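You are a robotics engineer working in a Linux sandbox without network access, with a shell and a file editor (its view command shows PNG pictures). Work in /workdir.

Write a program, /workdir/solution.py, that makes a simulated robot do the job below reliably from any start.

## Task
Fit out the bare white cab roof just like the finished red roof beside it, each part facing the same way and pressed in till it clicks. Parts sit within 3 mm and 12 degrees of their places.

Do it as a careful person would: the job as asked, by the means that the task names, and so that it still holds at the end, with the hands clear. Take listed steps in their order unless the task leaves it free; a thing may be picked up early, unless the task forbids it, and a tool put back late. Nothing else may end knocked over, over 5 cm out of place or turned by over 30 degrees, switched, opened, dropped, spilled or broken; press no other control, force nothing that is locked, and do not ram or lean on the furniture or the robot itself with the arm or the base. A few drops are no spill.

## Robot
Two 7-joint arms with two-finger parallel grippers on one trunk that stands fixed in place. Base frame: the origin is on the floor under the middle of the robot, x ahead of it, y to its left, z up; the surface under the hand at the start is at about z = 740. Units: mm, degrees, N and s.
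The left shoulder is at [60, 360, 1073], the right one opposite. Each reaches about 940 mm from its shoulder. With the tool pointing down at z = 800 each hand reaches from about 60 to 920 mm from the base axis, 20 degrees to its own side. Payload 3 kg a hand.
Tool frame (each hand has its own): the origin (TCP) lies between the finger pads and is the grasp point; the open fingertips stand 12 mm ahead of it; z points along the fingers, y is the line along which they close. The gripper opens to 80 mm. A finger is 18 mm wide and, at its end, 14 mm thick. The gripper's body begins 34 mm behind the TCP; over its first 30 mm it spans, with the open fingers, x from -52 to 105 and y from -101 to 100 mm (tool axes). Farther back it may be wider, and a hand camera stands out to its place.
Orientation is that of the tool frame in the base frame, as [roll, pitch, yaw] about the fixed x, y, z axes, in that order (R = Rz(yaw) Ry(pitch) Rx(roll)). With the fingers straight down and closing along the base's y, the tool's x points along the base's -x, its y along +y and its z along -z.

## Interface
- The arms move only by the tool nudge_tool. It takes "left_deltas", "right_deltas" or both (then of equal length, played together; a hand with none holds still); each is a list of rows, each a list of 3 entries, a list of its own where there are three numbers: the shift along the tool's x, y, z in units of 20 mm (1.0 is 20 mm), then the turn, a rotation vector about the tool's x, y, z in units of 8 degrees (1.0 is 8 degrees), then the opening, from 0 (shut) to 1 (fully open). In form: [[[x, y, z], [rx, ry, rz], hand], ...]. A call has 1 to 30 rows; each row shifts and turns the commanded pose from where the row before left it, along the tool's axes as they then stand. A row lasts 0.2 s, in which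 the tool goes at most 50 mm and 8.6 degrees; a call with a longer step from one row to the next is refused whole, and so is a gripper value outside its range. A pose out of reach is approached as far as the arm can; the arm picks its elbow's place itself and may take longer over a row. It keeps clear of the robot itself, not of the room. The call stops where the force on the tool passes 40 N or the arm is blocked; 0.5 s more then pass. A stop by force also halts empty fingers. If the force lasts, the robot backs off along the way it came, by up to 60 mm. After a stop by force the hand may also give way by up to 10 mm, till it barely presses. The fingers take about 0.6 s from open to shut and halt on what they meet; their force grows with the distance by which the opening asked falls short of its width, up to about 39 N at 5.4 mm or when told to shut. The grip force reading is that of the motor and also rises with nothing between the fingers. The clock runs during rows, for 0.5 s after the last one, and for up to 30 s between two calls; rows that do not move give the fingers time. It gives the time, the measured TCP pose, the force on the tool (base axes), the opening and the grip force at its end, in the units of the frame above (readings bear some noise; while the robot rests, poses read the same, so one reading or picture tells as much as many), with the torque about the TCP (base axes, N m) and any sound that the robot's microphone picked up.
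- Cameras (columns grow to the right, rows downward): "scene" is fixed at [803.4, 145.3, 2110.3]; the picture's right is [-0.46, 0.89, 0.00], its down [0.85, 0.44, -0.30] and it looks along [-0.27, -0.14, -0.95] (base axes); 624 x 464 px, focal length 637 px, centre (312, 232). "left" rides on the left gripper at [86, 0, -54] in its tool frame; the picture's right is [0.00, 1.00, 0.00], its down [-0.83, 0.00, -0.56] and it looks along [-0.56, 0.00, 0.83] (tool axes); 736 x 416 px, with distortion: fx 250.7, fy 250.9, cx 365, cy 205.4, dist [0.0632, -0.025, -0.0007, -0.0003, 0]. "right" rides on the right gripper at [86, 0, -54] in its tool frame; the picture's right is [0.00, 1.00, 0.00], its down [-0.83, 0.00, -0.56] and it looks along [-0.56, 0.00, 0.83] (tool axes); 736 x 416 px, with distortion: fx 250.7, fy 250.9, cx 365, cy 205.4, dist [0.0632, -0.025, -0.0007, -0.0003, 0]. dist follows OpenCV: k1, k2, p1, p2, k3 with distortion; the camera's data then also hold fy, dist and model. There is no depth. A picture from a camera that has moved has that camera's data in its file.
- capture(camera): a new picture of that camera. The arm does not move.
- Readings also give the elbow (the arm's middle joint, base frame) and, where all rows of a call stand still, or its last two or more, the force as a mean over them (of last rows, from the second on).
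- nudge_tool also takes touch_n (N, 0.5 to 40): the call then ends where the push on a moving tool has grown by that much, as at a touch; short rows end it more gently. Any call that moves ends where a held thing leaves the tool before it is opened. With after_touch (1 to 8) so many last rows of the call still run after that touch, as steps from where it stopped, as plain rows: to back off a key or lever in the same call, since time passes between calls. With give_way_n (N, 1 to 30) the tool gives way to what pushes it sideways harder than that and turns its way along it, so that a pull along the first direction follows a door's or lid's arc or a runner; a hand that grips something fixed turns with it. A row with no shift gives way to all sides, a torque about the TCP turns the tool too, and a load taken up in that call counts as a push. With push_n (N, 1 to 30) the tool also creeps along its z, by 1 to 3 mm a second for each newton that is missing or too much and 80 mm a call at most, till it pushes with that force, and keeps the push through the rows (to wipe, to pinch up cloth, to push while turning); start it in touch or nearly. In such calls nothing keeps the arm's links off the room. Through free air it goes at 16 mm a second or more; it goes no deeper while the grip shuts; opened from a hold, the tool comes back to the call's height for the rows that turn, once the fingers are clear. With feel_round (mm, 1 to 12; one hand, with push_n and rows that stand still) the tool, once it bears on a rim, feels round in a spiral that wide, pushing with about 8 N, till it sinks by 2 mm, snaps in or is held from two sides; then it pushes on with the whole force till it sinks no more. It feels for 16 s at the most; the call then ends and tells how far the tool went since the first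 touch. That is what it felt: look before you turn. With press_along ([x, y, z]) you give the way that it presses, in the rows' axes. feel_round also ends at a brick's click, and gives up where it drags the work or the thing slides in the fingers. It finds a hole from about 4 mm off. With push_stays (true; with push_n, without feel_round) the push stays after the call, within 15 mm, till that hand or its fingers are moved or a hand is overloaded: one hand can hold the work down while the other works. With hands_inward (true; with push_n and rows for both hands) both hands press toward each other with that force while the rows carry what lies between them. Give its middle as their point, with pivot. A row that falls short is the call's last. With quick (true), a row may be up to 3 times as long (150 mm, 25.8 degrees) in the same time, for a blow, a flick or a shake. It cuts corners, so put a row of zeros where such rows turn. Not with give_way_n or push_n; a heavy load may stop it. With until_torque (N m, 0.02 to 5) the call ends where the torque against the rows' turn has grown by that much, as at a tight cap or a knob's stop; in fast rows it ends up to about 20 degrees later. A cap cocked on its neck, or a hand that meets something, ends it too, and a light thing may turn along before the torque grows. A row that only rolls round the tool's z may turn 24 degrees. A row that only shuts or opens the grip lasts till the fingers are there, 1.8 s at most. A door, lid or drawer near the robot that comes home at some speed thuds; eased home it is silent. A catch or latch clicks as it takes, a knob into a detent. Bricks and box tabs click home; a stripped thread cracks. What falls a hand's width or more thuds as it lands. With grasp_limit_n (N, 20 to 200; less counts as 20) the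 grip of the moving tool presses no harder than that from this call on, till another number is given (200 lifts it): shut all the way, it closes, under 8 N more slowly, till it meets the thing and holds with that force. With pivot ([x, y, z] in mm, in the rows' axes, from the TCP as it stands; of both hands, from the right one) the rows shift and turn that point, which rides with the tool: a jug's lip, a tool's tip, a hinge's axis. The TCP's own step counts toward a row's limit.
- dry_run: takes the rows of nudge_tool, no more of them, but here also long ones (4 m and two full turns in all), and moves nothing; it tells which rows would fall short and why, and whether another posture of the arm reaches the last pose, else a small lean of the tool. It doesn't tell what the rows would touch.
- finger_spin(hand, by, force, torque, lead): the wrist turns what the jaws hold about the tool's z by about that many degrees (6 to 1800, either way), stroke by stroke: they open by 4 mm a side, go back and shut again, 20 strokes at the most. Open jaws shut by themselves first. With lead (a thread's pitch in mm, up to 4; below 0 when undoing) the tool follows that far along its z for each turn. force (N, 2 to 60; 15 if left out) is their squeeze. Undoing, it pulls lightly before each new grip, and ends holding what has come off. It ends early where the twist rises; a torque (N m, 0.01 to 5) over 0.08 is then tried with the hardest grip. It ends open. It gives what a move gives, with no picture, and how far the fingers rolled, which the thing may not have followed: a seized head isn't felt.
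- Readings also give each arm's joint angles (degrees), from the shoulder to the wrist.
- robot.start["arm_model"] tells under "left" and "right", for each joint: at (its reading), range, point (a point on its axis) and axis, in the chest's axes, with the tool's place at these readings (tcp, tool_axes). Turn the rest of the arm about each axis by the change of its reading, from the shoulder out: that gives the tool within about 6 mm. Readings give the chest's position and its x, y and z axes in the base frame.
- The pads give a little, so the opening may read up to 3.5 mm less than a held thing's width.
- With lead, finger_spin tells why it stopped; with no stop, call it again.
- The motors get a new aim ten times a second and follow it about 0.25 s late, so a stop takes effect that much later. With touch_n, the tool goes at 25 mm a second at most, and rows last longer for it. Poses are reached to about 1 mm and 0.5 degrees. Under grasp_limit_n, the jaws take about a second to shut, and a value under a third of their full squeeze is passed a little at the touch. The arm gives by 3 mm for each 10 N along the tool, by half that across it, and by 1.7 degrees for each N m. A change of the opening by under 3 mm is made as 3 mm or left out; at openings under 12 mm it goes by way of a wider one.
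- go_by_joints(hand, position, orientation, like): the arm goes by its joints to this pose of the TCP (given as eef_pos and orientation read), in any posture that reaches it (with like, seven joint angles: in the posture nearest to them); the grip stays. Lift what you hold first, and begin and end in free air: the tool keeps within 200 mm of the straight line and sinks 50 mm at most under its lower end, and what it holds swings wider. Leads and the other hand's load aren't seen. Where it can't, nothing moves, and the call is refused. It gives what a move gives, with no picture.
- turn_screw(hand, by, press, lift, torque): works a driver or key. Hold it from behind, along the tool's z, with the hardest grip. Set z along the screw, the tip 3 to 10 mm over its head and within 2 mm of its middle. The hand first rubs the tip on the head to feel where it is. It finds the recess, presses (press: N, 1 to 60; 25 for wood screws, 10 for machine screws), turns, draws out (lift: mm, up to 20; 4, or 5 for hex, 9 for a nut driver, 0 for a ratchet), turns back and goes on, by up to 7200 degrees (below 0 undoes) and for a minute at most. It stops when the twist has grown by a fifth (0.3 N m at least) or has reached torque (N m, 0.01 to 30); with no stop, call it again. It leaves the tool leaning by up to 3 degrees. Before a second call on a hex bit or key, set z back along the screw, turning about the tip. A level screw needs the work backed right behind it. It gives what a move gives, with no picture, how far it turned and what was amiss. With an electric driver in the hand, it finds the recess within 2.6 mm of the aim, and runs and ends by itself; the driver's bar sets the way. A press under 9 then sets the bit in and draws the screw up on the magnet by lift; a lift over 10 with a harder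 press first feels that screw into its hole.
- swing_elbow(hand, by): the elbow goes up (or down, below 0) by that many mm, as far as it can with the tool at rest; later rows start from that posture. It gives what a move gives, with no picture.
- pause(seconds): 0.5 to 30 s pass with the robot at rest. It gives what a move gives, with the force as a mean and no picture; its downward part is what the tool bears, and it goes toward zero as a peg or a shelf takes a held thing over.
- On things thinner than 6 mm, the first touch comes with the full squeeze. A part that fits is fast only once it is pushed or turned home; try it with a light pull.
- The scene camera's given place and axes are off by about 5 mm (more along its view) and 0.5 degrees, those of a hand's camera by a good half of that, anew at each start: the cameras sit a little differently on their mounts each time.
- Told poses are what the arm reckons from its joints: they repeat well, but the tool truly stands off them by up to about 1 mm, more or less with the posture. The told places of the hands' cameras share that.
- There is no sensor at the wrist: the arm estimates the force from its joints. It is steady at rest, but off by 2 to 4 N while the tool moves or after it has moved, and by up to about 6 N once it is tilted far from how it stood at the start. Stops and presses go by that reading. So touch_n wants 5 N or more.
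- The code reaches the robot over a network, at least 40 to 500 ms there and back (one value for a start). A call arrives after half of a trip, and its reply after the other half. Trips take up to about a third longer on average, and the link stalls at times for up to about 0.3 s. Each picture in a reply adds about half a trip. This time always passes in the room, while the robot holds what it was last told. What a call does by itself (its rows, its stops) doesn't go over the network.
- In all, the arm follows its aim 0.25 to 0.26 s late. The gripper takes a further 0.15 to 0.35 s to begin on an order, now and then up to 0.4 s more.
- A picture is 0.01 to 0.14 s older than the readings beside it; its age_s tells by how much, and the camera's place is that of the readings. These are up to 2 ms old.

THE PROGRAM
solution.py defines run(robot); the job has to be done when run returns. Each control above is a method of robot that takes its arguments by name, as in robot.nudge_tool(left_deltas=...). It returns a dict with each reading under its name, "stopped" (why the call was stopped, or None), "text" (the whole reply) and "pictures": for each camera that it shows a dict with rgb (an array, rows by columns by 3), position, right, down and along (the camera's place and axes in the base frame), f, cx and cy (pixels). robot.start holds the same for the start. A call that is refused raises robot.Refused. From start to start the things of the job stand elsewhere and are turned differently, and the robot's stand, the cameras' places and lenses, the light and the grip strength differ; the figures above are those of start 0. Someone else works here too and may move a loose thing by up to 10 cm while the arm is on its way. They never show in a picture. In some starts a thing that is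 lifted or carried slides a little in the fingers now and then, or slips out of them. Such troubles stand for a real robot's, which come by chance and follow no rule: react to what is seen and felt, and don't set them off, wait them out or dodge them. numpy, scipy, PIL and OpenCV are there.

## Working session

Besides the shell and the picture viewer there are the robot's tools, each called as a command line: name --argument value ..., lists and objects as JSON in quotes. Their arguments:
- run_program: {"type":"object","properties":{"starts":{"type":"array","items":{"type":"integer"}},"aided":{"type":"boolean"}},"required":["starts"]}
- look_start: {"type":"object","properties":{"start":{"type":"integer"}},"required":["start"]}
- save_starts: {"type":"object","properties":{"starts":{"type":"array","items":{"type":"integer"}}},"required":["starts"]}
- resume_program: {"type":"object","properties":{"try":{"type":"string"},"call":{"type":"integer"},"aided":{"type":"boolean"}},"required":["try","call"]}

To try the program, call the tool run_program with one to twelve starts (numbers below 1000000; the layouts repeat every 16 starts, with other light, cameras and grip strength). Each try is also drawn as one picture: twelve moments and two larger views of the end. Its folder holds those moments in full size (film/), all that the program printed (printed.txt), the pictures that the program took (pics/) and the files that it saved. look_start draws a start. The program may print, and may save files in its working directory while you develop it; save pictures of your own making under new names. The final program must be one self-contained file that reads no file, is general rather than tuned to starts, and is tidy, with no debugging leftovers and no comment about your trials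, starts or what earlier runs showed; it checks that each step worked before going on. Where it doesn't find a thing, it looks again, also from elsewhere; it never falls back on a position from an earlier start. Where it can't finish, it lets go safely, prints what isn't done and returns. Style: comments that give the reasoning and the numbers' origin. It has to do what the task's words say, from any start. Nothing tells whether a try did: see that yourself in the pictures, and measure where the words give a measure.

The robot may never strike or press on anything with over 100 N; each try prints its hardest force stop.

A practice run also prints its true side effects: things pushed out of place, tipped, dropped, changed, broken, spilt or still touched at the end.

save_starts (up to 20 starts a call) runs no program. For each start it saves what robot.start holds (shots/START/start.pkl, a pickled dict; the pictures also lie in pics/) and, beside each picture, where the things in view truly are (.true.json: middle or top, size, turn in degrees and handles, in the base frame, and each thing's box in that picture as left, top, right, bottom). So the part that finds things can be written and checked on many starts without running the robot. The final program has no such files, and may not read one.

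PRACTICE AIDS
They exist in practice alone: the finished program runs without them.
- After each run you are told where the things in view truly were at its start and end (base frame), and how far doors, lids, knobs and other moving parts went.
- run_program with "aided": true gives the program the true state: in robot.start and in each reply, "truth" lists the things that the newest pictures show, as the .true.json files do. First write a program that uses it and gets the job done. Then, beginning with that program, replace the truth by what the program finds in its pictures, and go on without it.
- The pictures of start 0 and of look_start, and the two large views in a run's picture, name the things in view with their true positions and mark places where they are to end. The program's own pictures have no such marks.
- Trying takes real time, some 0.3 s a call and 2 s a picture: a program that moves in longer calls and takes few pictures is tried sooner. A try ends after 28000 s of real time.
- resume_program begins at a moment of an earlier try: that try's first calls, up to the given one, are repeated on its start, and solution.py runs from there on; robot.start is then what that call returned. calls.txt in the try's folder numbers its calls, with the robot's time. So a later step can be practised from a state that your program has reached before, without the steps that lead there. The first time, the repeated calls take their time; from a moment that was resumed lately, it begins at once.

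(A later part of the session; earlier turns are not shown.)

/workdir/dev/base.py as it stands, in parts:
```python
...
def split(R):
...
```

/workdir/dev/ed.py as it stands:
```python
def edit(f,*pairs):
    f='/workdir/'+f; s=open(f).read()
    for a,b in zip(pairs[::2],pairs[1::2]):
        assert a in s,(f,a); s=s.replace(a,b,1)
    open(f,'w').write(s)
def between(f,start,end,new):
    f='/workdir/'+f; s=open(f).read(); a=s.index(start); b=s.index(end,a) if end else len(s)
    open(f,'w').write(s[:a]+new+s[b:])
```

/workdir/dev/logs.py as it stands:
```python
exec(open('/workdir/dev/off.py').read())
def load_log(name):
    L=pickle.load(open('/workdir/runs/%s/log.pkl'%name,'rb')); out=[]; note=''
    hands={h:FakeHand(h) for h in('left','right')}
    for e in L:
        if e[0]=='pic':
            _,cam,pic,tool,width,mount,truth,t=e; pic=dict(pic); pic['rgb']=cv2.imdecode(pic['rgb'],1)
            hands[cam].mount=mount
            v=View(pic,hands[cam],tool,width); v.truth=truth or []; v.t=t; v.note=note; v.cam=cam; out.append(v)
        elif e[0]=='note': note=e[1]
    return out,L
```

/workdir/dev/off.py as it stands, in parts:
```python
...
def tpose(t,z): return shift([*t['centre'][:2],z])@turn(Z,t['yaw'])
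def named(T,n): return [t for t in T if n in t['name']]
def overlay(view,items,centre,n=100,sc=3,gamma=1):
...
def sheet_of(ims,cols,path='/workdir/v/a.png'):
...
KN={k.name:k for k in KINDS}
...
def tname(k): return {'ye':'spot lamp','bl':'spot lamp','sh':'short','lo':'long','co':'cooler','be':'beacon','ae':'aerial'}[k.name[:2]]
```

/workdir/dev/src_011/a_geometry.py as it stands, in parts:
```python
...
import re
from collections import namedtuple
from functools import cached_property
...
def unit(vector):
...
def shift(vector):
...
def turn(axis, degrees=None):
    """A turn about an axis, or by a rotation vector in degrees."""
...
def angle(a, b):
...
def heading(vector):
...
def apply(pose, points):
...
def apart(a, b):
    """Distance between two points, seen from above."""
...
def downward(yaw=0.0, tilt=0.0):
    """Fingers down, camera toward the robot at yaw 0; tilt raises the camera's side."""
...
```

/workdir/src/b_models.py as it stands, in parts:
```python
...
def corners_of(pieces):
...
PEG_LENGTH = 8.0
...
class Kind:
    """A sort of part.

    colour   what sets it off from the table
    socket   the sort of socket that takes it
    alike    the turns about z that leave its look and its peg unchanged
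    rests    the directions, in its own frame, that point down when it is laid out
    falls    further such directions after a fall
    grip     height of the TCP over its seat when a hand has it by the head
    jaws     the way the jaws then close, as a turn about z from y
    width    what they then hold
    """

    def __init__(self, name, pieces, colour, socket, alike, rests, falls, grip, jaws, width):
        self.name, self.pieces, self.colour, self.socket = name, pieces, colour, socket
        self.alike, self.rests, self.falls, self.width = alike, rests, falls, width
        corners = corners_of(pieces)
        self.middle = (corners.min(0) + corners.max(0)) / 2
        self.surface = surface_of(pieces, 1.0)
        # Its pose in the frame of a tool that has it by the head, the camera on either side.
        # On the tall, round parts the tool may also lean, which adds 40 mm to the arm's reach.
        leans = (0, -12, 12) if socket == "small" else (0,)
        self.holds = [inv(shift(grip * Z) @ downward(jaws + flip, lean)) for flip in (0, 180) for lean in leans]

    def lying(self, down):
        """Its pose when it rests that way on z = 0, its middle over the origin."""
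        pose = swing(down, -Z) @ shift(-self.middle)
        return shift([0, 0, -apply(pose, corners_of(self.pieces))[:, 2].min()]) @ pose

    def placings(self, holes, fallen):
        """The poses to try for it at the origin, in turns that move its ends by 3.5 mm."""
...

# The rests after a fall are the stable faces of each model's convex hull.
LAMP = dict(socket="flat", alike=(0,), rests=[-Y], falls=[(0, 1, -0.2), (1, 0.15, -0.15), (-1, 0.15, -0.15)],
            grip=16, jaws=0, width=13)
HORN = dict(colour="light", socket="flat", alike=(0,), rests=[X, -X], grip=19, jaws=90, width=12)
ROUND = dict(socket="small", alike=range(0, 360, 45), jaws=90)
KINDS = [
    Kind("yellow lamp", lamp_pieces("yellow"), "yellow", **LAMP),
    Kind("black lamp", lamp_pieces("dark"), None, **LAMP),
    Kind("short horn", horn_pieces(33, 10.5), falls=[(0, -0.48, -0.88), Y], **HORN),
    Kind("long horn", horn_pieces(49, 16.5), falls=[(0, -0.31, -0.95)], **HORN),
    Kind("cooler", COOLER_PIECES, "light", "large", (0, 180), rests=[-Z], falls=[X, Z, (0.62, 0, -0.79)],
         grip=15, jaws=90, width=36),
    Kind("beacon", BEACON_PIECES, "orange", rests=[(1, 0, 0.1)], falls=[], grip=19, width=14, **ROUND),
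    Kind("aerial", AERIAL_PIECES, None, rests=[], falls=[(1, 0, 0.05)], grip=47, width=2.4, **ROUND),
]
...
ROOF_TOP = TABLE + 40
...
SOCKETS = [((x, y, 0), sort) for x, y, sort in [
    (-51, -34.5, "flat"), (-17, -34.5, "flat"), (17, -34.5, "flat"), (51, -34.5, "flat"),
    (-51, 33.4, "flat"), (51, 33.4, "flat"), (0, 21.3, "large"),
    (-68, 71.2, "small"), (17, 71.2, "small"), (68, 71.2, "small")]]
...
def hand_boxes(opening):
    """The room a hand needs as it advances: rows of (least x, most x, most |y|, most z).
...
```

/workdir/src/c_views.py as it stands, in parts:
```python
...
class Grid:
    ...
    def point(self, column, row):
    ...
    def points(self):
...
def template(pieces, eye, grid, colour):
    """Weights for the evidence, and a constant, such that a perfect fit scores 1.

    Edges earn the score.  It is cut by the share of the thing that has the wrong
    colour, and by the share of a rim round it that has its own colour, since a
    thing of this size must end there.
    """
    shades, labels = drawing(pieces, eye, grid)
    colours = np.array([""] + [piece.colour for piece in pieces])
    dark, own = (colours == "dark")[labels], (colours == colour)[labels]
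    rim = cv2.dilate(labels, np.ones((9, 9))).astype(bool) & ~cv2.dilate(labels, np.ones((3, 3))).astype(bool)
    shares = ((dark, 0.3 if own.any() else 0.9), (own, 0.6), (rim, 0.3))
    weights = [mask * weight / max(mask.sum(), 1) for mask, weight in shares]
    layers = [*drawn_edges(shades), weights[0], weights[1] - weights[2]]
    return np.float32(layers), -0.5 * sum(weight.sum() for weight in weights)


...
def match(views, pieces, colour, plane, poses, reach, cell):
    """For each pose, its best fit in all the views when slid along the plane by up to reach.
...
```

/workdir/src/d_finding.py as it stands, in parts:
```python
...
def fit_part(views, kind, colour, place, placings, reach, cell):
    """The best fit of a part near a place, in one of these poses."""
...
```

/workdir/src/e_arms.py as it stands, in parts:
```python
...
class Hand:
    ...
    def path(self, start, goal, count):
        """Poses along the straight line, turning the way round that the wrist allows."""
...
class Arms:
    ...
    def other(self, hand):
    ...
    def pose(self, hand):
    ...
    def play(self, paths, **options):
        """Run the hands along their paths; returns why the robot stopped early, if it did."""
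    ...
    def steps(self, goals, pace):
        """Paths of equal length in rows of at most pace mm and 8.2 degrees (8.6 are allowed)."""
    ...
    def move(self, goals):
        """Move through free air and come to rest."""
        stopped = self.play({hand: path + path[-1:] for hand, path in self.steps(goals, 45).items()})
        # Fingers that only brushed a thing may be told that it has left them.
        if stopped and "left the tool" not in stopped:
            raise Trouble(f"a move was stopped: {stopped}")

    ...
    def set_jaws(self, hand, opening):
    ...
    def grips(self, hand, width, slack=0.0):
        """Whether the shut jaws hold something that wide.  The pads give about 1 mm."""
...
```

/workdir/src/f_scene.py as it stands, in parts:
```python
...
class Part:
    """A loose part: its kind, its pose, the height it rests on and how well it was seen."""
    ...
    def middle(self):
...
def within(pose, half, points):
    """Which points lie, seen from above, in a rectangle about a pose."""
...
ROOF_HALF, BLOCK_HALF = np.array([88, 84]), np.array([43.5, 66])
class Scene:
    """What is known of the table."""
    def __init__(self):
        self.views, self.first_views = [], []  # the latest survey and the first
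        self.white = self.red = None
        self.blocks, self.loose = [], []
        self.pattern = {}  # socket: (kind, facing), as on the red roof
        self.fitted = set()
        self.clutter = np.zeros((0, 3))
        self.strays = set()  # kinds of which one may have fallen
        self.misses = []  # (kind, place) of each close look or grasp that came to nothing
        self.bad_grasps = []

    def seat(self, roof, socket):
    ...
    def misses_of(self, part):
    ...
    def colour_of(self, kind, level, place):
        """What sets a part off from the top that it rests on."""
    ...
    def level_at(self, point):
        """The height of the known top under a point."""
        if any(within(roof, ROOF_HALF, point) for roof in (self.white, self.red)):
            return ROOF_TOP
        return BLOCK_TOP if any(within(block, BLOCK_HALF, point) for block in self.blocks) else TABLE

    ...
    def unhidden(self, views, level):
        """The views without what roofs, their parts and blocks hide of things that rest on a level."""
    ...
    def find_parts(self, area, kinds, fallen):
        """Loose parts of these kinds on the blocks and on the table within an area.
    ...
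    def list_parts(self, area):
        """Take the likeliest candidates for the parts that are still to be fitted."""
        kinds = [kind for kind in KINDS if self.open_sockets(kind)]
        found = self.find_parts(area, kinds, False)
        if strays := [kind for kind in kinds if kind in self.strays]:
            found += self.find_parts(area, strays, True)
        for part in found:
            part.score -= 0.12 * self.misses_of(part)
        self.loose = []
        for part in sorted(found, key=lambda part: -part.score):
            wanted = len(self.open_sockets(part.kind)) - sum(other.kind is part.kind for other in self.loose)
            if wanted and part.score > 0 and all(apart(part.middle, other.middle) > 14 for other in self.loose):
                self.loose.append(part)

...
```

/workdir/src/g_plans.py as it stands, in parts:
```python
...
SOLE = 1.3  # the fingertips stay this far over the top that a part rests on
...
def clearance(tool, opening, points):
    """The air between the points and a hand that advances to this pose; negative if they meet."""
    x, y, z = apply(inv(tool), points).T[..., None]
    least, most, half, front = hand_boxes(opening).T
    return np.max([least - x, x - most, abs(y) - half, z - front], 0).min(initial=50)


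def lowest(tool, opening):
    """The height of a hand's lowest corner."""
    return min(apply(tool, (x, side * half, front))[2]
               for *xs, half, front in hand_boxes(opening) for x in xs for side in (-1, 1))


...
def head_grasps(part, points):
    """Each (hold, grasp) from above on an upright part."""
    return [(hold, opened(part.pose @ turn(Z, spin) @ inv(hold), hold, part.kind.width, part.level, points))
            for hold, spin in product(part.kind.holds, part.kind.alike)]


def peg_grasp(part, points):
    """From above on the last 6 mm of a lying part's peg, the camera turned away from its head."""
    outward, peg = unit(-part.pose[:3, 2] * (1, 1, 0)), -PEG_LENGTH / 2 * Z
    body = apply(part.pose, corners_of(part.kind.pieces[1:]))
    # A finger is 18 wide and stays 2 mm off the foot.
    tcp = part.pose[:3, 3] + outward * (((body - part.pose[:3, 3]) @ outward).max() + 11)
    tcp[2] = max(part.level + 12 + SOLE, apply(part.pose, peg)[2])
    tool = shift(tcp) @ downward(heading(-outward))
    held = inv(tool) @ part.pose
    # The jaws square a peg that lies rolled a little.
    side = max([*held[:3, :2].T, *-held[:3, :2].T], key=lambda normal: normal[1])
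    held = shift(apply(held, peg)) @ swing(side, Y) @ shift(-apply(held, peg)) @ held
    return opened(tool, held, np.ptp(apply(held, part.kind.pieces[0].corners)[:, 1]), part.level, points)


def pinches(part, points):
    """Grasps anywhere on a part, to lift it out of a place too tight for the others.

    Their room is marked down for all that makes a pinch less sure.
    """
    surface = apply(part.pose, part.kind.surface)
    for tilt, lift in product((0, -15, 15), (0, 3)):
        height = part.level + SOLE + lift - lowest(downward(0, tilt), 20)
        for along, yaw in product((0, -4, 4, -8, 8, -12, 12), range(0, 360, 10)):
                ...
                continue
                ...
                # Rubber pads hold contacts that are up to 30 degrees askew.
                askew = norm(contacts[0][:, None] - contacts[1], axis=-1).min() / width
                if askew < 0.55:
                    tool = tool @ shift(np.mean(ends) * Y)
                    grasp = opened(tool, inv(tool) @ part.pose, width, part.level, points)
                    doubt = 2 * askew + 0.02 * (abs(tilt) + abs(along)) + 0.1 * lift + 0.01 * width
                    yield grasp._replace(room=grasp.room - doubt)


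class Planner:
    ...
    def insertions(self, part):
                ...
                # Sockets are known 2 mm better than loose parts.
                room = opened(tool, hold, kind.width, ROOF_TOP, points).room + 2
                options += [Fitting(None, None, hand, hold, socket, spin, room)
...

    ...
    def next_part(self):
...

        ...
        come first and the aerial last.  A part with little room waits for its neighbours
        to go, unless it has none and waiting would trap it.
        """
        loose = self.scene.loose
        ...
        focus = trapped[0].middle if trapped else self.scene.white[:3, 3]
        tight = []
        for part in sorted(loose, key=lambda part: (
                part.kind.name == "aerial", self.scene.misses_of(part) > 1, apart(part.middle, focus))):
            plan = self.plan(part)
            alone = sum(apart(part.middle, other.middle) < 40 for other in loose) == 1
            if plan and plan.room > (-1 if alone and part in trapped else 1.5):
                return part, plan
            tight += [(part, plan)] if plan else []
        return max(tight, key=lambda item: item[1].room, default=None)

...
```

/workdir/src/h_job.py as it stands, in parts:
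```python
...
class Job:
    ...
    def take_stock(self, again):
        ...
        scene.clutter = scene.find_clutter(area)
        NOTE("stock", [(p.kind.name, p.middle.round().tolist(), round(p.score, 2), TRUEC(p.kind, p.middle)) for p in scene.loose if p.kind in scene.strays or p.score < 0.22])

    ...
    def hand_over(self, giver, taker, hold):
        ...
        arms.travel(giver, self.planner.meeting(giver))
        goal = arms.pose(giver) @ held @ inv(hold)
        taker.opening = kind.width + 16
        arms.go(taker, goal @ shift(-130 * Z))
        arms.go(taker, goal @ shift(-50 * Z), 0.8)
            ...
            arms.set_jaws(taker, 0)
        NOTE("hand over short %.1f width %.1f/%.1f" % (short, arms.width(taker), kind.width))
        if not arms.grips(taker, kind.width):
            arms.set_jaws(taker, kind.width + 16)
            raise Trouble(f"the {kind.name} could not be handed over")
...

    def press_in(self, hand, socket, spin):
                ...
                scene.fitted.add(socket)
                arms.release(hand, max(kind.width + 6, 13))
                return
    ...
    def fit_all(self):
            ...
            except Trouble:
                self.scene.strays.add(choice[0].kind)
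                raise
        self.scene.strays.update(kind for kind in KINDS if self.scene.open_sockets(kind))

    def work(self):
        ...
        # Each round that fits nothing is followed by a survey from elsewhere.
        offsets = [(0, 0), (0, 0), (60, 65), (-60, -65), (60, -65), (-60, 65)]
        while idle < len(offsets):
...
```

View /workdir/v/a.png

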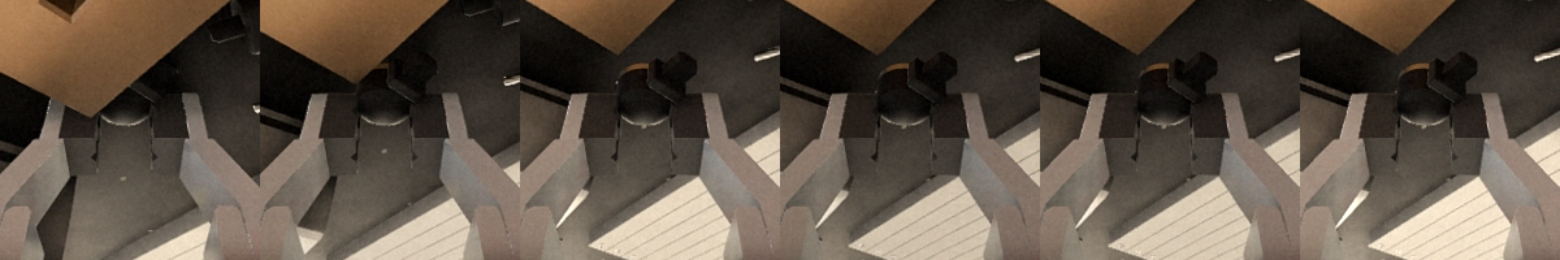

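```bash
cd /workdir; python - <<'EOF'
exec(open('dev/ed.py').read())
edit('src/b_models.py',
'''# The rests after a fall are the stable faces of each model's convex hull.
LAMP = dict(socket="flat", alike=(0,), rests=[-Y], falls=[(0, 1, -0.2), (1, 0.15, -0.15), (-1, 0.15, -0.15)],
            grip=16, jaws=0, width=13)''','''# The rests after a fall are the stable faces of each model's convex hull.
LAMP = dict(socket="flat", alike=(0,), grip=16, jaws=0, width=13,
            rests=[-Y], falls=[(0, 1, -0.22), (1, 0.15, -0.15), (-1, 0.15, -0.15), -Z])''',
'rests=[(1, 0, 0.1)], falls=[], grip=19','rests=[(1, 0, 0.1)], falls=[-Z], grip=19',
'falls=[(1, 0, 0.05)], grip=47','falls=[(1, 0, 0.05), -Z], grip=47')
edit('src/c_views.py',
'''    shares = ((dark, 0.3 if own.any() else 0.9), (own, 0.6), (rim, 0.3))
''','''    # A colour that shows on less than a quarter of the thing counts for less.
    shown = min(4 * own.sum() / np.count_nonzero(labels), 1) ** 2
    shares = ((dark, 0.9 - 0.6 * shown), (own, 0.6 * shown), (rim, 0.3))
''')
edit('src/f_scene.py',
'''        """The height of the known top under a point."""
        if any(within(roof, ROOF_HALF, point) for roof in (self.white, self.red)):
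            return ROOF_TOP
''','''        """The height of the level top under a point; None over a roof's sloping front."""
        for roof in (self.white, self.red):
            if within(roof, ROOF_HALF, point):
                return ROOF_TOP if apply(inv(roof), point)[1] > -47 else None
''',
'self.strays = set()  # kinds of which one may have fallen','self.troubles = Counter()  # by kind; where there was any, a part may have fallen',
'if kind in self.strays]','if self.troubles[kind]]',
'''            part.score -= 0.12 * self.misses_of(part)
''','''            known = any(other.kind is part.kind and apart(other.middle, part.middle) < 8 for other in self.loose)
            misses = self.misses_of(part)
            part.score += -0.12 * misses if misses else 0.15 * (known and part.score > 0.18)
''',
'''        """Take the likeliest candidates for the parts that are still to be fitted."""
''','''        """Take the likeliest candidates for the parts that are still to be fitted.

        Those count more that were listed before, and those less that came to nothing.
        """
''')
edit('src/a_geometry.py','from collections import namedtuple','from collections import Counter, namedtuple')
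edit('src/g_plans.py',
'''    x, y, z = apply(inv(tool), points).T[..., None]
    least, most, half, front = hand_boxes(opening).T
    return np.max([least - x, x - most, abs(y) - half, z - front], 0).min(initial=50)
''','''    local = apply(inv(tool), points)
    x, y, z = local.T
    # Over 15 mm it is not counted, which spares most of the points.
    x, y, z = local[(z < -18) | (z < 27) & (abs(x) < 26) & (abs(y) < opening / 2 + 40)].T[..., None]
    least, most, half, front = hand_boxes(opening).T
    return np.max([least - x, x - most, abs(y) - half, z - front], 0).min(initial=15)
''',
'''    return min(apply(tool, (x, side * half, front))[2]
               for *xs, half, front in hand_boxes(opening) for x in xs for side in (-1, 1))
''','''    least, most, half, front = hand_boxes(opening).T
    x, y, z, height = tool[2]
    return height + (np.minimum(x * least, x * most) - abs(y) * half + z * front).min()
''',
'''    outward, peg = unit(-part.pose[:3, 2] * (1, 1, 0)), -PEG_LENGTH / 2 * Z
    body = apply(part.pose, corners_of(part.kind.pieces[1:]))
    # A finger is 18 wide and stays 2 mm off the foot.
    tcp = part.pose[:3, 3] + outward * (((body - part.pose[:3, 3]) @ outward).max() + 11)
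    tcp[2] = max(part.level + 12 + SOLE, apply(part.pose, peg)[2])
    tool = shift(tcp) @ downward(heading(-outward))
''','''    axis, peg = part.pose[:3, 2], -PEG_LENGTH / 2 * Z
    # A finger is 18 wide, stands square to the peg and stays 2 mm off the foot.
    tool = shift(apply(part.pose, -11 * Z)) @ downward(heading(axis), angle(axis, Z) - 90)
    tool = tool @ shift(min((part.level + SOLE - lowest(tool, 20)) / tool[2, 2], 0) * Z)
''',
'''                askew = norm(contacts[0][:, None] - contacts[1], axis=-1).min() / width
                if askew < 0.55:
''','''                askew = norm(contacts[0][:, None] - contacts[1], axis=-1).min() / width
                aside = max(abs(each[:, 0]).min() for each in contacts)
                if askew < 0.55:
''',
'doubt = 2 * askew + 0.02 * (abs(tilt) + abs(along)) + 0.1 * lift + 0.01 * width','doubt = 2 * askew + 0.02 * (abs(tilt) + abs(along) + aside ** 2) + 0.1 * lift + 0.01 * width',
'''        for part in sorted(loose, key=lambda part: (
                part.kind.name == "aerial", self.scene.misses_of(part) > 1, apart(part.middle, focus))):
''','''        for part in sorted(loose, key=rank):
''',
'''        tight = []
''','''        tight = []

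        def rank(part):
            troubles = self.scene.troubles[part.kind]
            return (part.level < ROOF_TOP, part.kind.name == "aerial", troubles // 3, not troubles,
                    apart(part.middle, focus))

''',
'''        to go, unless it has none and waiting would trap it.
''','''        to go, unless it has none and waiting would trap it.  What may have fallen is seen
        to at once, but what fails again and again lets the others pass.
''')
edit('src/h_job.py','kind in scene.strays','scene.troubles[kind] > 0','p.kind in scene.strays','scene.troubles[p.kind]',
'self.scene.strays.add(choice[0].kind)','self.scene.troubles[choice[0].kind] += 1',
'self.scene.strays.update(','self.scene.troubles.update(',
'offsets = [(0, 0), (0, 0), (60, 65), (-60, -65), (60, -65), (-60, 65)]','offsets = [(0, 0), (0, 0), (60, 65), (0, 0), (-60, -65), (0, 0), (60, -65), (-60, 65)]')
edit('src/e_arms.py',
'''        """Move through free air and come to rest."""
        stopped = self.play({hand: path + path[-1:] for hand, path in self.steps(goals, 45).items()})
''','''        """Move through free air and come to rest; at half the pace with a part, lest it be flung."""
        paths = self.steps(goals, 22 if any(hand.holds for hand in goals) else 45)
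        stopped = self.play({hand: path + path[-1:] for hand, path in paths.items()})
''')
EOF
grep -n "troubles\[" src/h_job.py | cut -c1-200
cat > dev/p23.py <<'EOF'
exec(open('/workdir/dev/off.py').read())
for n,k in KN.items():
    for d in k.rests+k.falls:
        p=Part(k,shift([500,0,740])@turn(Z,30)@k.lying(d),740,1)
        if p.upright: g=max((g for _,g in head_grasps(p,np.zeros((0,3)))),key=lambda g:g.room)
        elif angle(p.pose[:3,2],Z)>170: print(n,d,'upside down'); continue
        else: g=peg_grasp(p,np.zeros((0,3)))
        print(n,np.round(d,2),'up' if p.upright else 'peg','room',g.room,'w %.1f'%g.width,'tilt %.0f'%angle(g.tool[:3,2],-Z),'low %.1f'%(lowest(g.tool,g.opening)-740),'seat',g.held[:3,3].round(1),'z',g.held[:3,2].round(2),'y',g.held[:3,1].round(2))
EOF
python dev/p23.py
```

```text
yellow lamp [-0. -1. -0.] peg room 4.0 w 7.0 tilt 0 low 1.3 seat [-11.    0.    6.8] z [-1. -0. -0.] y [ 0.  0. -1.]
yellow lamp [ 0.    1.   -0.22] peg room 4.0 w 7.0 tilt 12 low 1.3 seat [-11.    0.   13.5] z [-1. -0.  0.] y [ 0. -0.  1.]
yellow lamp [ 1.    0.15 -0.15] peg room 4.0 w 4.0 tilt 8 low 1.3 seat [-11.   -0.    9.8] z [-1. -0. -0.] y [-0.  1. -0.]
yellow lamp [-1.    0.15 -0.15] peg room 4.0 w 4.0 tilt 8 low 1.3 seat [-11.    0.    9.8] z [-1. -0. -0.] y [ 0. -1.  0.]
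yellow lamp [-0. -0. -1.] up room 4.0 w 13.0 tilt 0 low 12.0 seat [ 0.  0. 16.] z [-0.  0. -1.] y [-0.  1. -0.]
black lamp [-0. -1. -0.] peg room 4.0 w 7.0 tilt 0 low 1.3 seat [-11.    0.    6.8] z [-1. -0. -0.] y [ 0.  0. -1.]
black lamp [ 0.    1.   -0.22] peg room 4.0 w 7.0 tilt 12 low 1.3 seat [-11.    0.   13.5] z [-1. -0.  0.] y [ 0. -0.  1.]
black lamp [ 1.    0.15 -0.15] peg room 4.0 w 4.0 tilt 8 low 1.3 seat [-11.   -0.    9.8] z [-1. -0. -0.] y [-0.  1. -0.]
black lamp [-1.    0.15 -0.15] peg room 4.0 w 4.0 tilt 8 low 1.3 seat [-11.    0.    9.8] z [-1. -0. -0.] y [ 0. -1.  0.]
black lamp [-0. -0. -1.] up room 4.0 w 13.0 tilt 0 low 12.0 seat [ 0.  0. 16.] z [-0.  0. -1.] y [-0.  1. -0.]
short horn [1. 0. 0.] peg room 4.0 w 4.0 tilt 0 low 1.3 seat [-11.    0.    6.3] z [-1.  0. -0.] y [-0.  1. -0.]
short horn [-1. -0. -0.] peg room 4.0 w 4.0 tilt 0 low 1.3 seat [-11.   -0.    6.3] z [-1.  0. -0.] y [ 0. -1.  0.]
short horn [ 0.   -0.48 -0.88] up room 4.0 w 12.0 tilt 29 low 9.9 seat [ 0. -0. 19.] z [-0. -0. -1.] y [-1.  0.  0.]
short horn [0. 1. 0.] peg room 4.0 w 7.0 tilt 0 low 1.3 seat [-11.    0.    6.3] z [-1. -0. -0.] y [-0. -0.  1.]
long horn [1. 0. 0.] peg room 4.0 w 4.0 tilt 0 low 1.3 seat [-11.    0.    6.3] z [-1.  0. -0.] y [-0.  1. -0.]
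long horn [-1. -0. -0.] peg room 4.0 w 4.0 tilt 0 low 1.3 seat [-11.    0.    6.3] z [-1.  0. -0.] y [ 0. -1.  0.]
long horn [ 0.   -0.31 -0.95] up room 4.0 w 12.0 tilt 18 low 12.1 seat [ 0. -0. 19.] z [-0. -0. -1.] y [-1.  0.  0.]
cooler [-0. -0. -1.] up room 4.0 w 36.0 tilt 0 low 11.0 seat [ 0. -0. 15.] z [-0. -0. -1.] y [-1.  0.  0.]
cooler [1. 0. 0.] peg room 4.0 w 23.6 tilt 0 low 6.0 seat [-11.   0.   0.] z [-1.  0. -0.] y [-0.  1. -0.]
cooler [0. 0. 1.] upside down
cooler [ 0.62  0.   -0.79] up room -50 w 36.0 tilt 38 low -14.1 seat [ 0. -0. 15.] z [-0. -0. -1.] y [-1.  0.  0.]
beacon [1.  0.  0.1] peg room 4.0 w 5.0 tilt 6 low 1.3 seat [-11.    0.    4.6] z [-1.  0. -0.] y [ 0.  1. -0.]
beacon [-0. -0. -1.] up room 4.0 w 14.0 tilt 0 low 15.0 seat [ 0. -0. 19.] z [-0. -0. -1.] y [-1.  0.  0.]
aerial [1.   0.   0.05] peg room 4.0 w 5.0 tilt 3 low 1.3 seat [-11.    0.    7.1] z [-1. -0. -0.] y [-0.  1.  0.]
aerial [-0. -0. -1.] up room 4.0 w 2.4 tilt 0 low 43.0 seat [ 0. -0. 47.] z [-0. -0. -1.] y [-1.  0.  0.]Traceback (most recent call last):
  File "<stdin>", line 91, in <module>
  File "<string>", line 4, in edit
AssertionError: ('/workdir/src/h_job.py', 'p.kind in scene.strays')
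```

```bash
cd /workdir; python - <<'EOF'
exec(open('dev/ed.py').read())
edit('src/h_job.py','if p.kind in scene.strays or','if scene.troubles[p.kind] or','kind in scene.strays','scene.troubles[kind] > 0',
'self.scene.strays.add(choice[0].kind)','self.scene.troubles[choice[0].kind] += 1',
'self.scene.strays.update(','self.scene.troubles.update(',
'offsets = [(0, 0), (0, 0), (60, 65), (-60, -65), (60, -65), (-60, 65)]','offsets = [(0, 0), (0, 0), (60, 65), (0, 0), (-60, -65), (0, 0), (60, -65), (-60, 65)]',
'''        goal = arms.pose(giver) @ held @ inv(hold)
        taker.opening = kind.width + 16
''','''        # On a part that lay aslant the fingers, 28 to either side, would meet the giver's.
        hold = shift(max(28 * abs(held[2, 2]) - 2, 0) * Z) @ hold
        goal, width = arms.pose(giver) @ held @ inv(hold), kind.width(hold)
        taker.opening = width + 16
''','arms.width(taker), kind.width))','arms.width(taker), width))','arms.grips(taker, kind.width)','arms.grips(taker, width)',
'arms.set_jaws(taker, kind.width + 16)','arms.set_jaws(taker, width + 16)','max(kind.width + 6, 13)','max(kind.width(hold) + 6, 13)')
edit('src/e_arms.py',
'''        """Move through free air and come to rest."""
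        stopped = self.play({hand: path + path[-1:] for hand, path in self.steps(goals, 45).items()})
''','''        """Move through free air and come to rest; at half the pace with a part, lest it be flung."""
        paths = self.steps(goals, 22 if any(hand.holds for hand in goals) else 45)
        stopped = self.play({hand: path + path[-1:] for hand, path in paths.items()})
''')
edit('src/g_plans.py','''    axis, peg = part.pose[:3, 2], -PEG_LENGTH / 2 * Z
    # A finger is 18 wide, stands square to the peg and stays 2 mm off the foot.
    tool = shift(apply(part.pose, -11 * Z)) @ downward(heading(axis), angle(axis, Z) - 90)
    tool = tool @ shift(min((part.level + SOLE - lowest(tool, 20)) / tool[2, 2], 0) * Z)
''','''    outward, peg = unit(-part.pose[:3, 2] * (1, 1, 0)), -PEG_LENGTH / 2 * Z
    body = apply(part.pose, corners_of(part.kind.pieces[1:]))
    # A finger is 18 wide and stays 2 mm off the foot.
    tcp = part.pose[:3, 3] + outward * (((body - part.pose[:3, 3]) @ outward).max() + 11)
    tcp[2] = max(part.level + 12 + SOLE, apply(part.pose, peg)[2])
    tool = shift(tcp) @ downward(heading(-outward))
''','hold, part.kind.width, part.level','hold, part.kind.width(hold), part.level','hold, kind.width, ROOF_TOP','hold, kind.width(hold), ROOF_TOP')
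edit('src/b_models.py','''    jaws     the way the jaws then close, as a turn about z from y
    width    what they then hold
''','''    widths   what the jaws then hold across x and across y; 0 where they would not hold
''','rests, falls, grip, jaws, width):','rests, falls, grip, widths):',
'self.alike, self.rests, self.falls, self.width = alike, rests, falls, width','self.alike, self.rests, self.falls, self.widths = alike, rests, falls, widths',
'''        self.holds = [inv(shift(grip * Z) @ downward(jaws + flip, lean)) for flip in (0, 180) for lean in leans]
''','''        self.holds = [inv(shift(grip * Z) @ downward(jaws + flip, lean))
                      for jaws, width in zip((90, 0), widths) if width for flip in (0, 180) for lean in leans]

    def width(self, hold):
        return abs(hold[1, :2]) @ self.widths
''','grip=16, jaws=0, width=13','grip=16, widths=(0, 13)','grip=19, jaws=90, width=12','grip=19, widths=(12, 0)',', jaws=90)',')',
'''falls=[X, Z, (0.62, 0, -0.79)],
         grip=15, jaws=90, width=36)''','''falls=[X, (0.62, 0, -0.79)],
         grip=15, widths=(36, 48))''','grip=19, width=14','grip=19, widths=(14, 0)','grip=47, width=2.4','grip=47, widths=(2.4, 0)')
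EOF
python dev/p23.py | grep "cooler\|yellow"
cat > dev/p24.py <<'EOF'
# replay re-stock on logged sweeps: p24.py run t_stock fitted-from-truth
exec(open('/workdir/dev/logs.py').read())
PAT=[('yellow lamp',0),('black lamp',0),('black lamp',0),('yellow lamp',0),('long horn',0),('short horn',0),('cooler',0),('beacon',0),('aerial',0),('beacon',0)]
def truths(V):
    out=[]
    for v in V:
        for t in v.truth:
            if not any(u['name']==t['name'] and norm(np.array(u['centre'])-t['centre'])<5 for u in out): out.append(t)
    return out
def sweeps(name):
    V,L=load_log(name); ts=[float(e[1].split()[0]) for e in L if e[0]=='note' and ' stock ' in e[1]]
    return V,V[2:14],[[v for v in V if v.t<=t+.6][-12:] for t in ts[1:]],ts[1:]
def scene_at(first,views):
    S=Scene(); S.views,S.first_views=views,first; T=truths(views)
    S.pattern={s:(KN[k],f) for s,(k,f) in zip(SOCKETS,PAT)}
    S.white=tpose(named(T,'bare')[0],780); S.red=tpose(named(T,'finished')[0],780)
    S.blocks=[tpose(t,758) for t in T if t['name'] in('lamp block','horn block')]
    S.fitted={s for s in SOCKETS if any(tname(S.pattern[s][0]) in t['name'] and t['tilt']<3 and apart(t['centre'],apply(S.seat(S.white,s),S.pattern[s][0].middle))<4 for t in T)}
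    return S,T
if __name__=='__main__':
    name=sys.argv[1]; V,first,SW,ts=sweeps(name); print(ts)
    for a in sys.argv[2:]:
        t,kn=a.split(':'); k=int(np.argmin(abs(np.array(ts)-float(t)))); S,T=scene_at(first,SW[k]); kind=[q for q in KINDS if q.name.startswith(kn)][0]
        t0=time.time(); F=S.find_parts(Area(S.white[:2,3],(270,420)),[kind],True); F.sort(key=lambda p:-p.score)
        print(ts[k],kind.name,'%.0fs'%(time.time()-t0),'truth',[(t['centre'],t['tilt']) for t in named(T,tname(kind)) if t['tilt']>3 or t['centre'][2]<780])
        for p in F[:4]: print('    ',p.middle.round(),'%.2f'%p.score,(-p.pose[2,:3]).round(1))
EOF
export OMP_NUM_THREADS=1 OPENBLAS_NUM_THREADS=1; (python dev/p24.py 013_start1 315:ye 544:ye 680:ye 680:bl > /tmp/a.txt & python dev/p24.py 013_start13 190:ye 1150:bl 1300:bl 1490:bl > /tmp/b.txt; wait); cat /tmp/a.txt /tmp/b.txt
```

```text
yellow lamp [-0. -1. -0.] peg room 4.0 w 7.0 tilt 0 low 1.3 seat [-11.    0.    6.8] z [-1. -0. -0.] y [ 0.  0. -1.]
yellow lamp [ 0.    1.   -0.22] peg room 4.0 w 7.0 tilt 0 low 1.3 seat [-11.9   0.    9.2] z [-0.98 -0.   -0.21] y [-0.21 -0.    0.98]
yellow lamp [ 1.    0.15 -0.15] peg room 4.0 w 4.0 tilt 0 low 1.3 seat [-12.   -0.    6.8] z [-0.99  0.   -0.15] y [-0.  1.  0.]
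yellow lamp [-1.    0.15 -0.15] peg room 4.0 w 4.0 tilt 0 low 1.3 seat [-12.    0.    6.8] z [-0.99 -0.   -0.15] y [-0. -1.  0.]
yellow lamp [-0. -0. -1.] up room 4.0 w 13.0 tilt 0 low 12.0 seat [ 0.  0. 16.] z [-0.  0. -1.] y [-0.  1. -0.]
cooler [-0. -0. -1.] up room 4.0 w 36.0 tilt 0 low 11.0 seat [ 0. -0. 15.] z [-0. -0. -1.] y [-1.  0.  0.]
cooler [1. 0. 0.] peg room 4.0 w 23.6 tilt 0 low 6.0 seat [-11.   0.   0.] z [-1.  0. -0.] y [-0.  1. -0.]
cooler [ 0.62  0.   -0.79] up room 4.0 w 48.0 tilt 38 low 7.9 seat [ 0.  0. 15.] z [-0.  0. -1.] y [-0.  1. -0.]
[161.0, 315.0, 462.0, 544.0, 680.0, 753.0, 853.0, 952.0]
315.0 yellow lamp 23s truth [([590.0, -99.0, 764.0], 77), ([177.0, -121.0, 53.0], 83), ([496.0, 227.0, 746.0], 90)]
     [ 591. -100.  764.] 0.48 [-0.   1.  -0.2]
     [623. 513. 786.] 0.02 [-0.   1.  -0.2]
     [ 743. -266.  746.] 0.01 [-0.   1.  -0.2]
     [ 516. -126.  764.] 0.01 [-0.   1.  -0.2]
544.0 yellow lamp 24s truth [([600.0, -32.0, 746.0], 90), ([171.0, -127.0, 53.0], 83), ([496.0, 227.0, 746.0], 90)]
     [601. -32. 746.] 0.49 [-0.   1.  -0.2]
     [460. -12. 746.] 0.11 [-0.   1.  -0.2]
     [466.  34. 746.] 0.01 [-0.   1.  -0.2]
     [685. 363. 786.] -0.00 [-0.   1.  -0.2]
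680.0 yellow lamp 25s truth [([638.0, 259.0, 764.0], 90), ([169.0, -132.0, 53.0], 83), ([496.0, 227.0, 746.0], 90)]
     [640. 259. 764.] 0.44 [-0.   1.  -0.2]
     [422.  47. 746.] 0.15 [-0.   1.  -0.2]
     [ 700. -188.  746.] 0.09 [-0.   1.  -0.2]
     [662. -57. 764.] 0.06 [-0.   1.  -0.2]
680.0 black lamp 28s truth [([638.0, 259.0, 764.0], 90), ([169.0, -132.0, 53.0], 83), ([496.0, 227.0, 746.0], 90)]
     [640. 259. 764.] 0.33 [-0.   1.  -0.2]
     [435.  62. 747.] 0.30 [-1.   0.1 -0.1]
     [433.  77. 747.] 0.30 [ 1.   0.1 -0.1]
     [437.  37. 755.] 0.26 [-0. -0. -1.]
[197.0, 359.0, 434.0, 583.0, 650.0, 1148.0, 1297.0, 1490.0, 1573.0, 1701.0, 1835.0, 1982.0, 2088.0, 2173.0, 2255.0]
197.0 yellow lamp 20s truth [([605.0, 145.0, 746.0], 90), ([375.0, 145.0, 746.0], 90), ([411.0, 233.0, 746.0], 90), ([487.0, 11.0, 786.0], 90)]
     [487.   9. 786.] 0.18 [-0.   1.  -0.2]
     [ 747. -318.  746.] 0.06 [-0.   1.  -0.2]
     [ 718. -302.  746.] 0.04 [-0.   1.  -0.2]
     [ 732. -310.  746.] 0.01 [-0.   1.  -0.2]
1148.0 black lamp 36s truth [([453.0, -137.0, 773.0], 0), ([539.0, 209.0, 773.0], 3), ([487.0, 10.0, 786.0], 90)]
     [538. 208. 773.] 0.63 [-0. -0. -1.]
     [ 454. -137.  773.] 0.42 [-0. -0. -1.]
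     [488.   7. 786.] 0.14 [-0.   1.  -0.2]
     [358. -70. 747.] 0.12 [-1.   0.1 -0.1]
1297.0 black lamp 34s truth [([453.0, -137.0, 773.0], 0), ([462.0, -187.0, 747.0], 82), ([487.0, 10.0, 786.0], 90)]
     [ 454. -137.  773.] 0.44 [-0. -0. -1.]
     [ 462. -188.  747.] 0.27 [ 1.   0.1 -0.1]
     [363. -84. 755.] 0.17 [-0. -0. -1.]
     [570. 224. 755.] 0.16 [-0. -0. -1.]
1490.0 black lamp 35s truth [([453.0, -137.0, 773.0], 0), ([538.0, 209.0, 773.0], 0), ([487.0, 10.0, 786.0], 90)]
     [539. 208. 773.] 0.39 [-0. -0. -1.]
     [ 454. -138.  773.] 0.30 [-0. -0. -1.]
     [487.   9. 786.] 0.22 [-0.   1.  -0.2]
     [569. 221. 747.] 0.18 [ 1.   0.1 -0.1]
```

```bash
cd /workdir; cat > dev/p25.py <<'EOF'
__name__='x'; exec(open('/workdir/dev/p24.py').read())
import re
name=sys.argv[1]; V,first,SW,ts=sweeps(name); _,L=load_log(name)
for e in L:
    if e[0]=='note' and ' inspect ' in e[1] and 'lamp' in e[1]:
        m=re.match(r' *(\d+) inspect (\w+ \w+) (\d) (\S+) \[(.*?)\]',e[1]); t=float(m[1]); p=np.array(m[5].split(),float)
        if p[2]<750 and '-0. -1. -0.' in e[1]: continue
        k=max([i for i,u in enumerate(ts) if u<t],default=None)
        if k is None: continue
        S,T=scene_at(first,SW[k]); views=[v for v in V if v.t<=t+.6][-int(m[3]):]
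        level=740 if p[2]<757 else 758 if p[2]<779 else 780; place=np.array([*p[:2],level]); out=''
        for kind in KINDS[:2]:
            t0=time.time(); f=fit_part(S.unhidden(views,level),kind,S.colour_of(kind,level,place),place,kind.placings(level==758,True),16,.5)
            c=apply(f.pose,kind.middle); tt=min(named(truths(views),'spot'),key=lambda u:norm(u['centre']-c),default=None)
            out+=' | %s %.2f %s err %s'%(kind.name[:2],f.score,(-f.pose[2,:3]).round(1),tt and (tt['centre']-c).round(1))
        print(t,m[2][:2],m[4],p,out,'%.0fs'%(time.time()-t0),flush=True)
EOF
export OMP_NUM_THREADS=1 OPENBLAS_NUM_THREADS=1; (python dev/p25.py 013_start1 > /tmp/a.txt & python dev/p25.py 013_start13 > /tmp/b.txt; wait); cat /tmp/a.txt /tmp/b.txt | sed 's/  */ /g'
```

```text
434.0 ye -0.03 [ 591. -100. 764.] | ye 0.40 [-0. 1. -0.2] err [-0.1 1.8 0.4] | bl 0.40 [-0. 1. -0.2] err [-0.1 1.7 0.4] 1s
503.0 bl 0.39 [ 590. -100. 764.] | ye 0.40 [-0. 1. -0.2] err [0.1 1. 0.4] | bl 0.40 [-0. 1. -0.2] err [0. 1. 0.4] 1s
586.0 bl 0.45 [600. -32. 746.] | ye 0.45 [-0. 1. -0.2] err [-0.2 0.6 0.4] | bl 0.43 [-0. 1. -0.2] err [0.6 0.5 0.4] 1s
622.0 bl 0.34 [637. 258. 764.] | ye 0.42 [-0. 1. -0.2] err [-0.5 0.2 0.4] | bl 0.33 [-0. 1. -0.2] err [-0.5 0. 0.4] 2s
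720.0 bl 0.19 [541. 23. 787.] | ye 0.11 [-0. 1. -0.2] err [46.7 54.3 1.4] | bl 0.21 [ 1. 0.1 -0.1] err [29.5 67.1 -0.5] 1s
792.0 bl 0.37 [639. 259. 764.] | ye 0.37 [-0. 1. -0.2] err [-1.5 0.4 0.4] | bl 0.37 [-0. 1. -0.2] err [-1.3 -0.5 0.4] 1s
895.0 bl 0.53 [549. -95. 764.] | ye 0.55 [-0. 1. -0.2] err [-1.1 -0.9 0.4] | bl 0.53 [-0. 1. -0.2] err [-1.2 -1. 0.4] 1s
624.0 ye -0.08 [486. 10. 786.] | ye 0.38 [-0. 1. -0.2] err [-0.4 2.1 0.4] | bl 0.35 [-0. 1. -0.2] err [-0.4 2.1 0.4] 1s
1188.0 bl 0.22 [538. 209. 765.] | ye -0.14 [-0. 1. -0.2] err [-5.7 8.6 9.4] | bl 0.51 [-0. -0. -1.] err [0.9 0.5 0. ] 1s
1337.0 bl 0.33 [ 462. -188. 747.] | ye 0.13 [-0. 1. -0.2] err [-5.9 9.1 1.4] | bl 0.38 [ 1. 0.1 -0.1] err [ 0.3 0.4 -0.5] 1s
1382.0 bl 0.59 [537. 208. 765.] | ye 0.20 [-0. 1. -0.2] err [-1.4 0.3 1.4] | bl 0.59 [ 1. 0.1 -0.1] err [ 0.2 0.8 -0.5] 1s
1531.0 bl 0.24 [446. 85. 787.] | ye 0.14 [-0. 1. -0.2] err [ 54.8 -80.5 0.4] | bl 0.23 [ 1. 0.1 -0.1] err [ 54.8 -80. -1.5] 1s
1660.0 bl 0.26 [443. 393. 787.] | ye 0.12 [-0. 1. -0.2] err [ 107.1 -193. -12.6] | bl 0.26 [ 1. 0.1 -0.1] err [ 91.9 -196.7 -14.5] 1s
1742.0 bl 0.2 [539. 208. 765.] | ye -0.09 [-0. -0. -1.] err [0.1 0.9 0. ] | bl 0.55 [-0. -0. -1.] err [0. 1. 0.] 2s
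1878.0 bl 0.37 [ 510. -132. 764.] | ye 0.37 [-0. 1. -0.2] err [1.5 1.8 0.4] | bl 0.37 [-0. 1. -0.2] err [0.3 0.7 0.4] 2s
1913.0 bl 0.42 [537. 208. 764.] | ye 0.43 [-0. 1. -0.2] err [0.6 1. 0.4] | bl 0.40 [-0. 1. -0.2] err [-0. 0.5 0.4] 1s
2023.0 bl 0.47 [538. 208. 764.] | ye 0.43 [-0. 1. -0.2] err [-0.5 1.5 0.4] | bl 0.45 [-0. 1. -0.2] err [-0.9 1.4 0.4] 1s
2127.0 bl 0.25 [443. 392. 787.] | ye 0.13 [-0. 1. -0.2] err [ 54.4 -397.6 0.4] | bl 0.25 [-1. 0.1 -0.1] err [ 40.1 -394.1 -1.5] 1s
2213.0 bl 0.24 [444. 64. 787.] | ye 0.14 [-0. 1. -0.2] err [ 55. -70.6 0.4] | bl 0.24 [-1. 0.1 -0.1] err [ 55.4 -70.7 -1.5] 1s
2296.0 bl 0.39 [486. 10. 786.] | ye 0.41 [-0. 1. -0.2] err [-0.4 1.6 0.4] | bl 0.38 [-0. 1. -0.2] err [-0.4 1.6 0.4] 1s
```

```bash
cd /workdir; cat > dev/p26.py <<'EOF'
exec(open('/workdir/dev/logs.py').read())
def peeks(name,tag):
    V,L=load_log(name); k=-1; out=[]
    for e in L:
        if e[0]=='pic': k+=1
        if e[0]=='held' and e[1]==tag: out.append((V[k],KN[e[3]],e[4],e[5]))
    return out
if __name__=='__main__':
    ims=[]
    for tag,name in(('hover','013_start4'),('after','013_start6')):
        for v,kind,held,pose in peeks(name,tag)[:10]:
            c=apply(pose@held,kind.middle); d=norm(v.eye-c); m=int((60 if kind.name!='aerial' else 90)*250/d)
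            ims.append(overlay(v,[(kind.pieces[:2],pose@held)],c,m,240/m,.8)[:238,:238])
    sheet_of(ims,5)
EOF
python dev/p26.py
```

```text
(no output)
```

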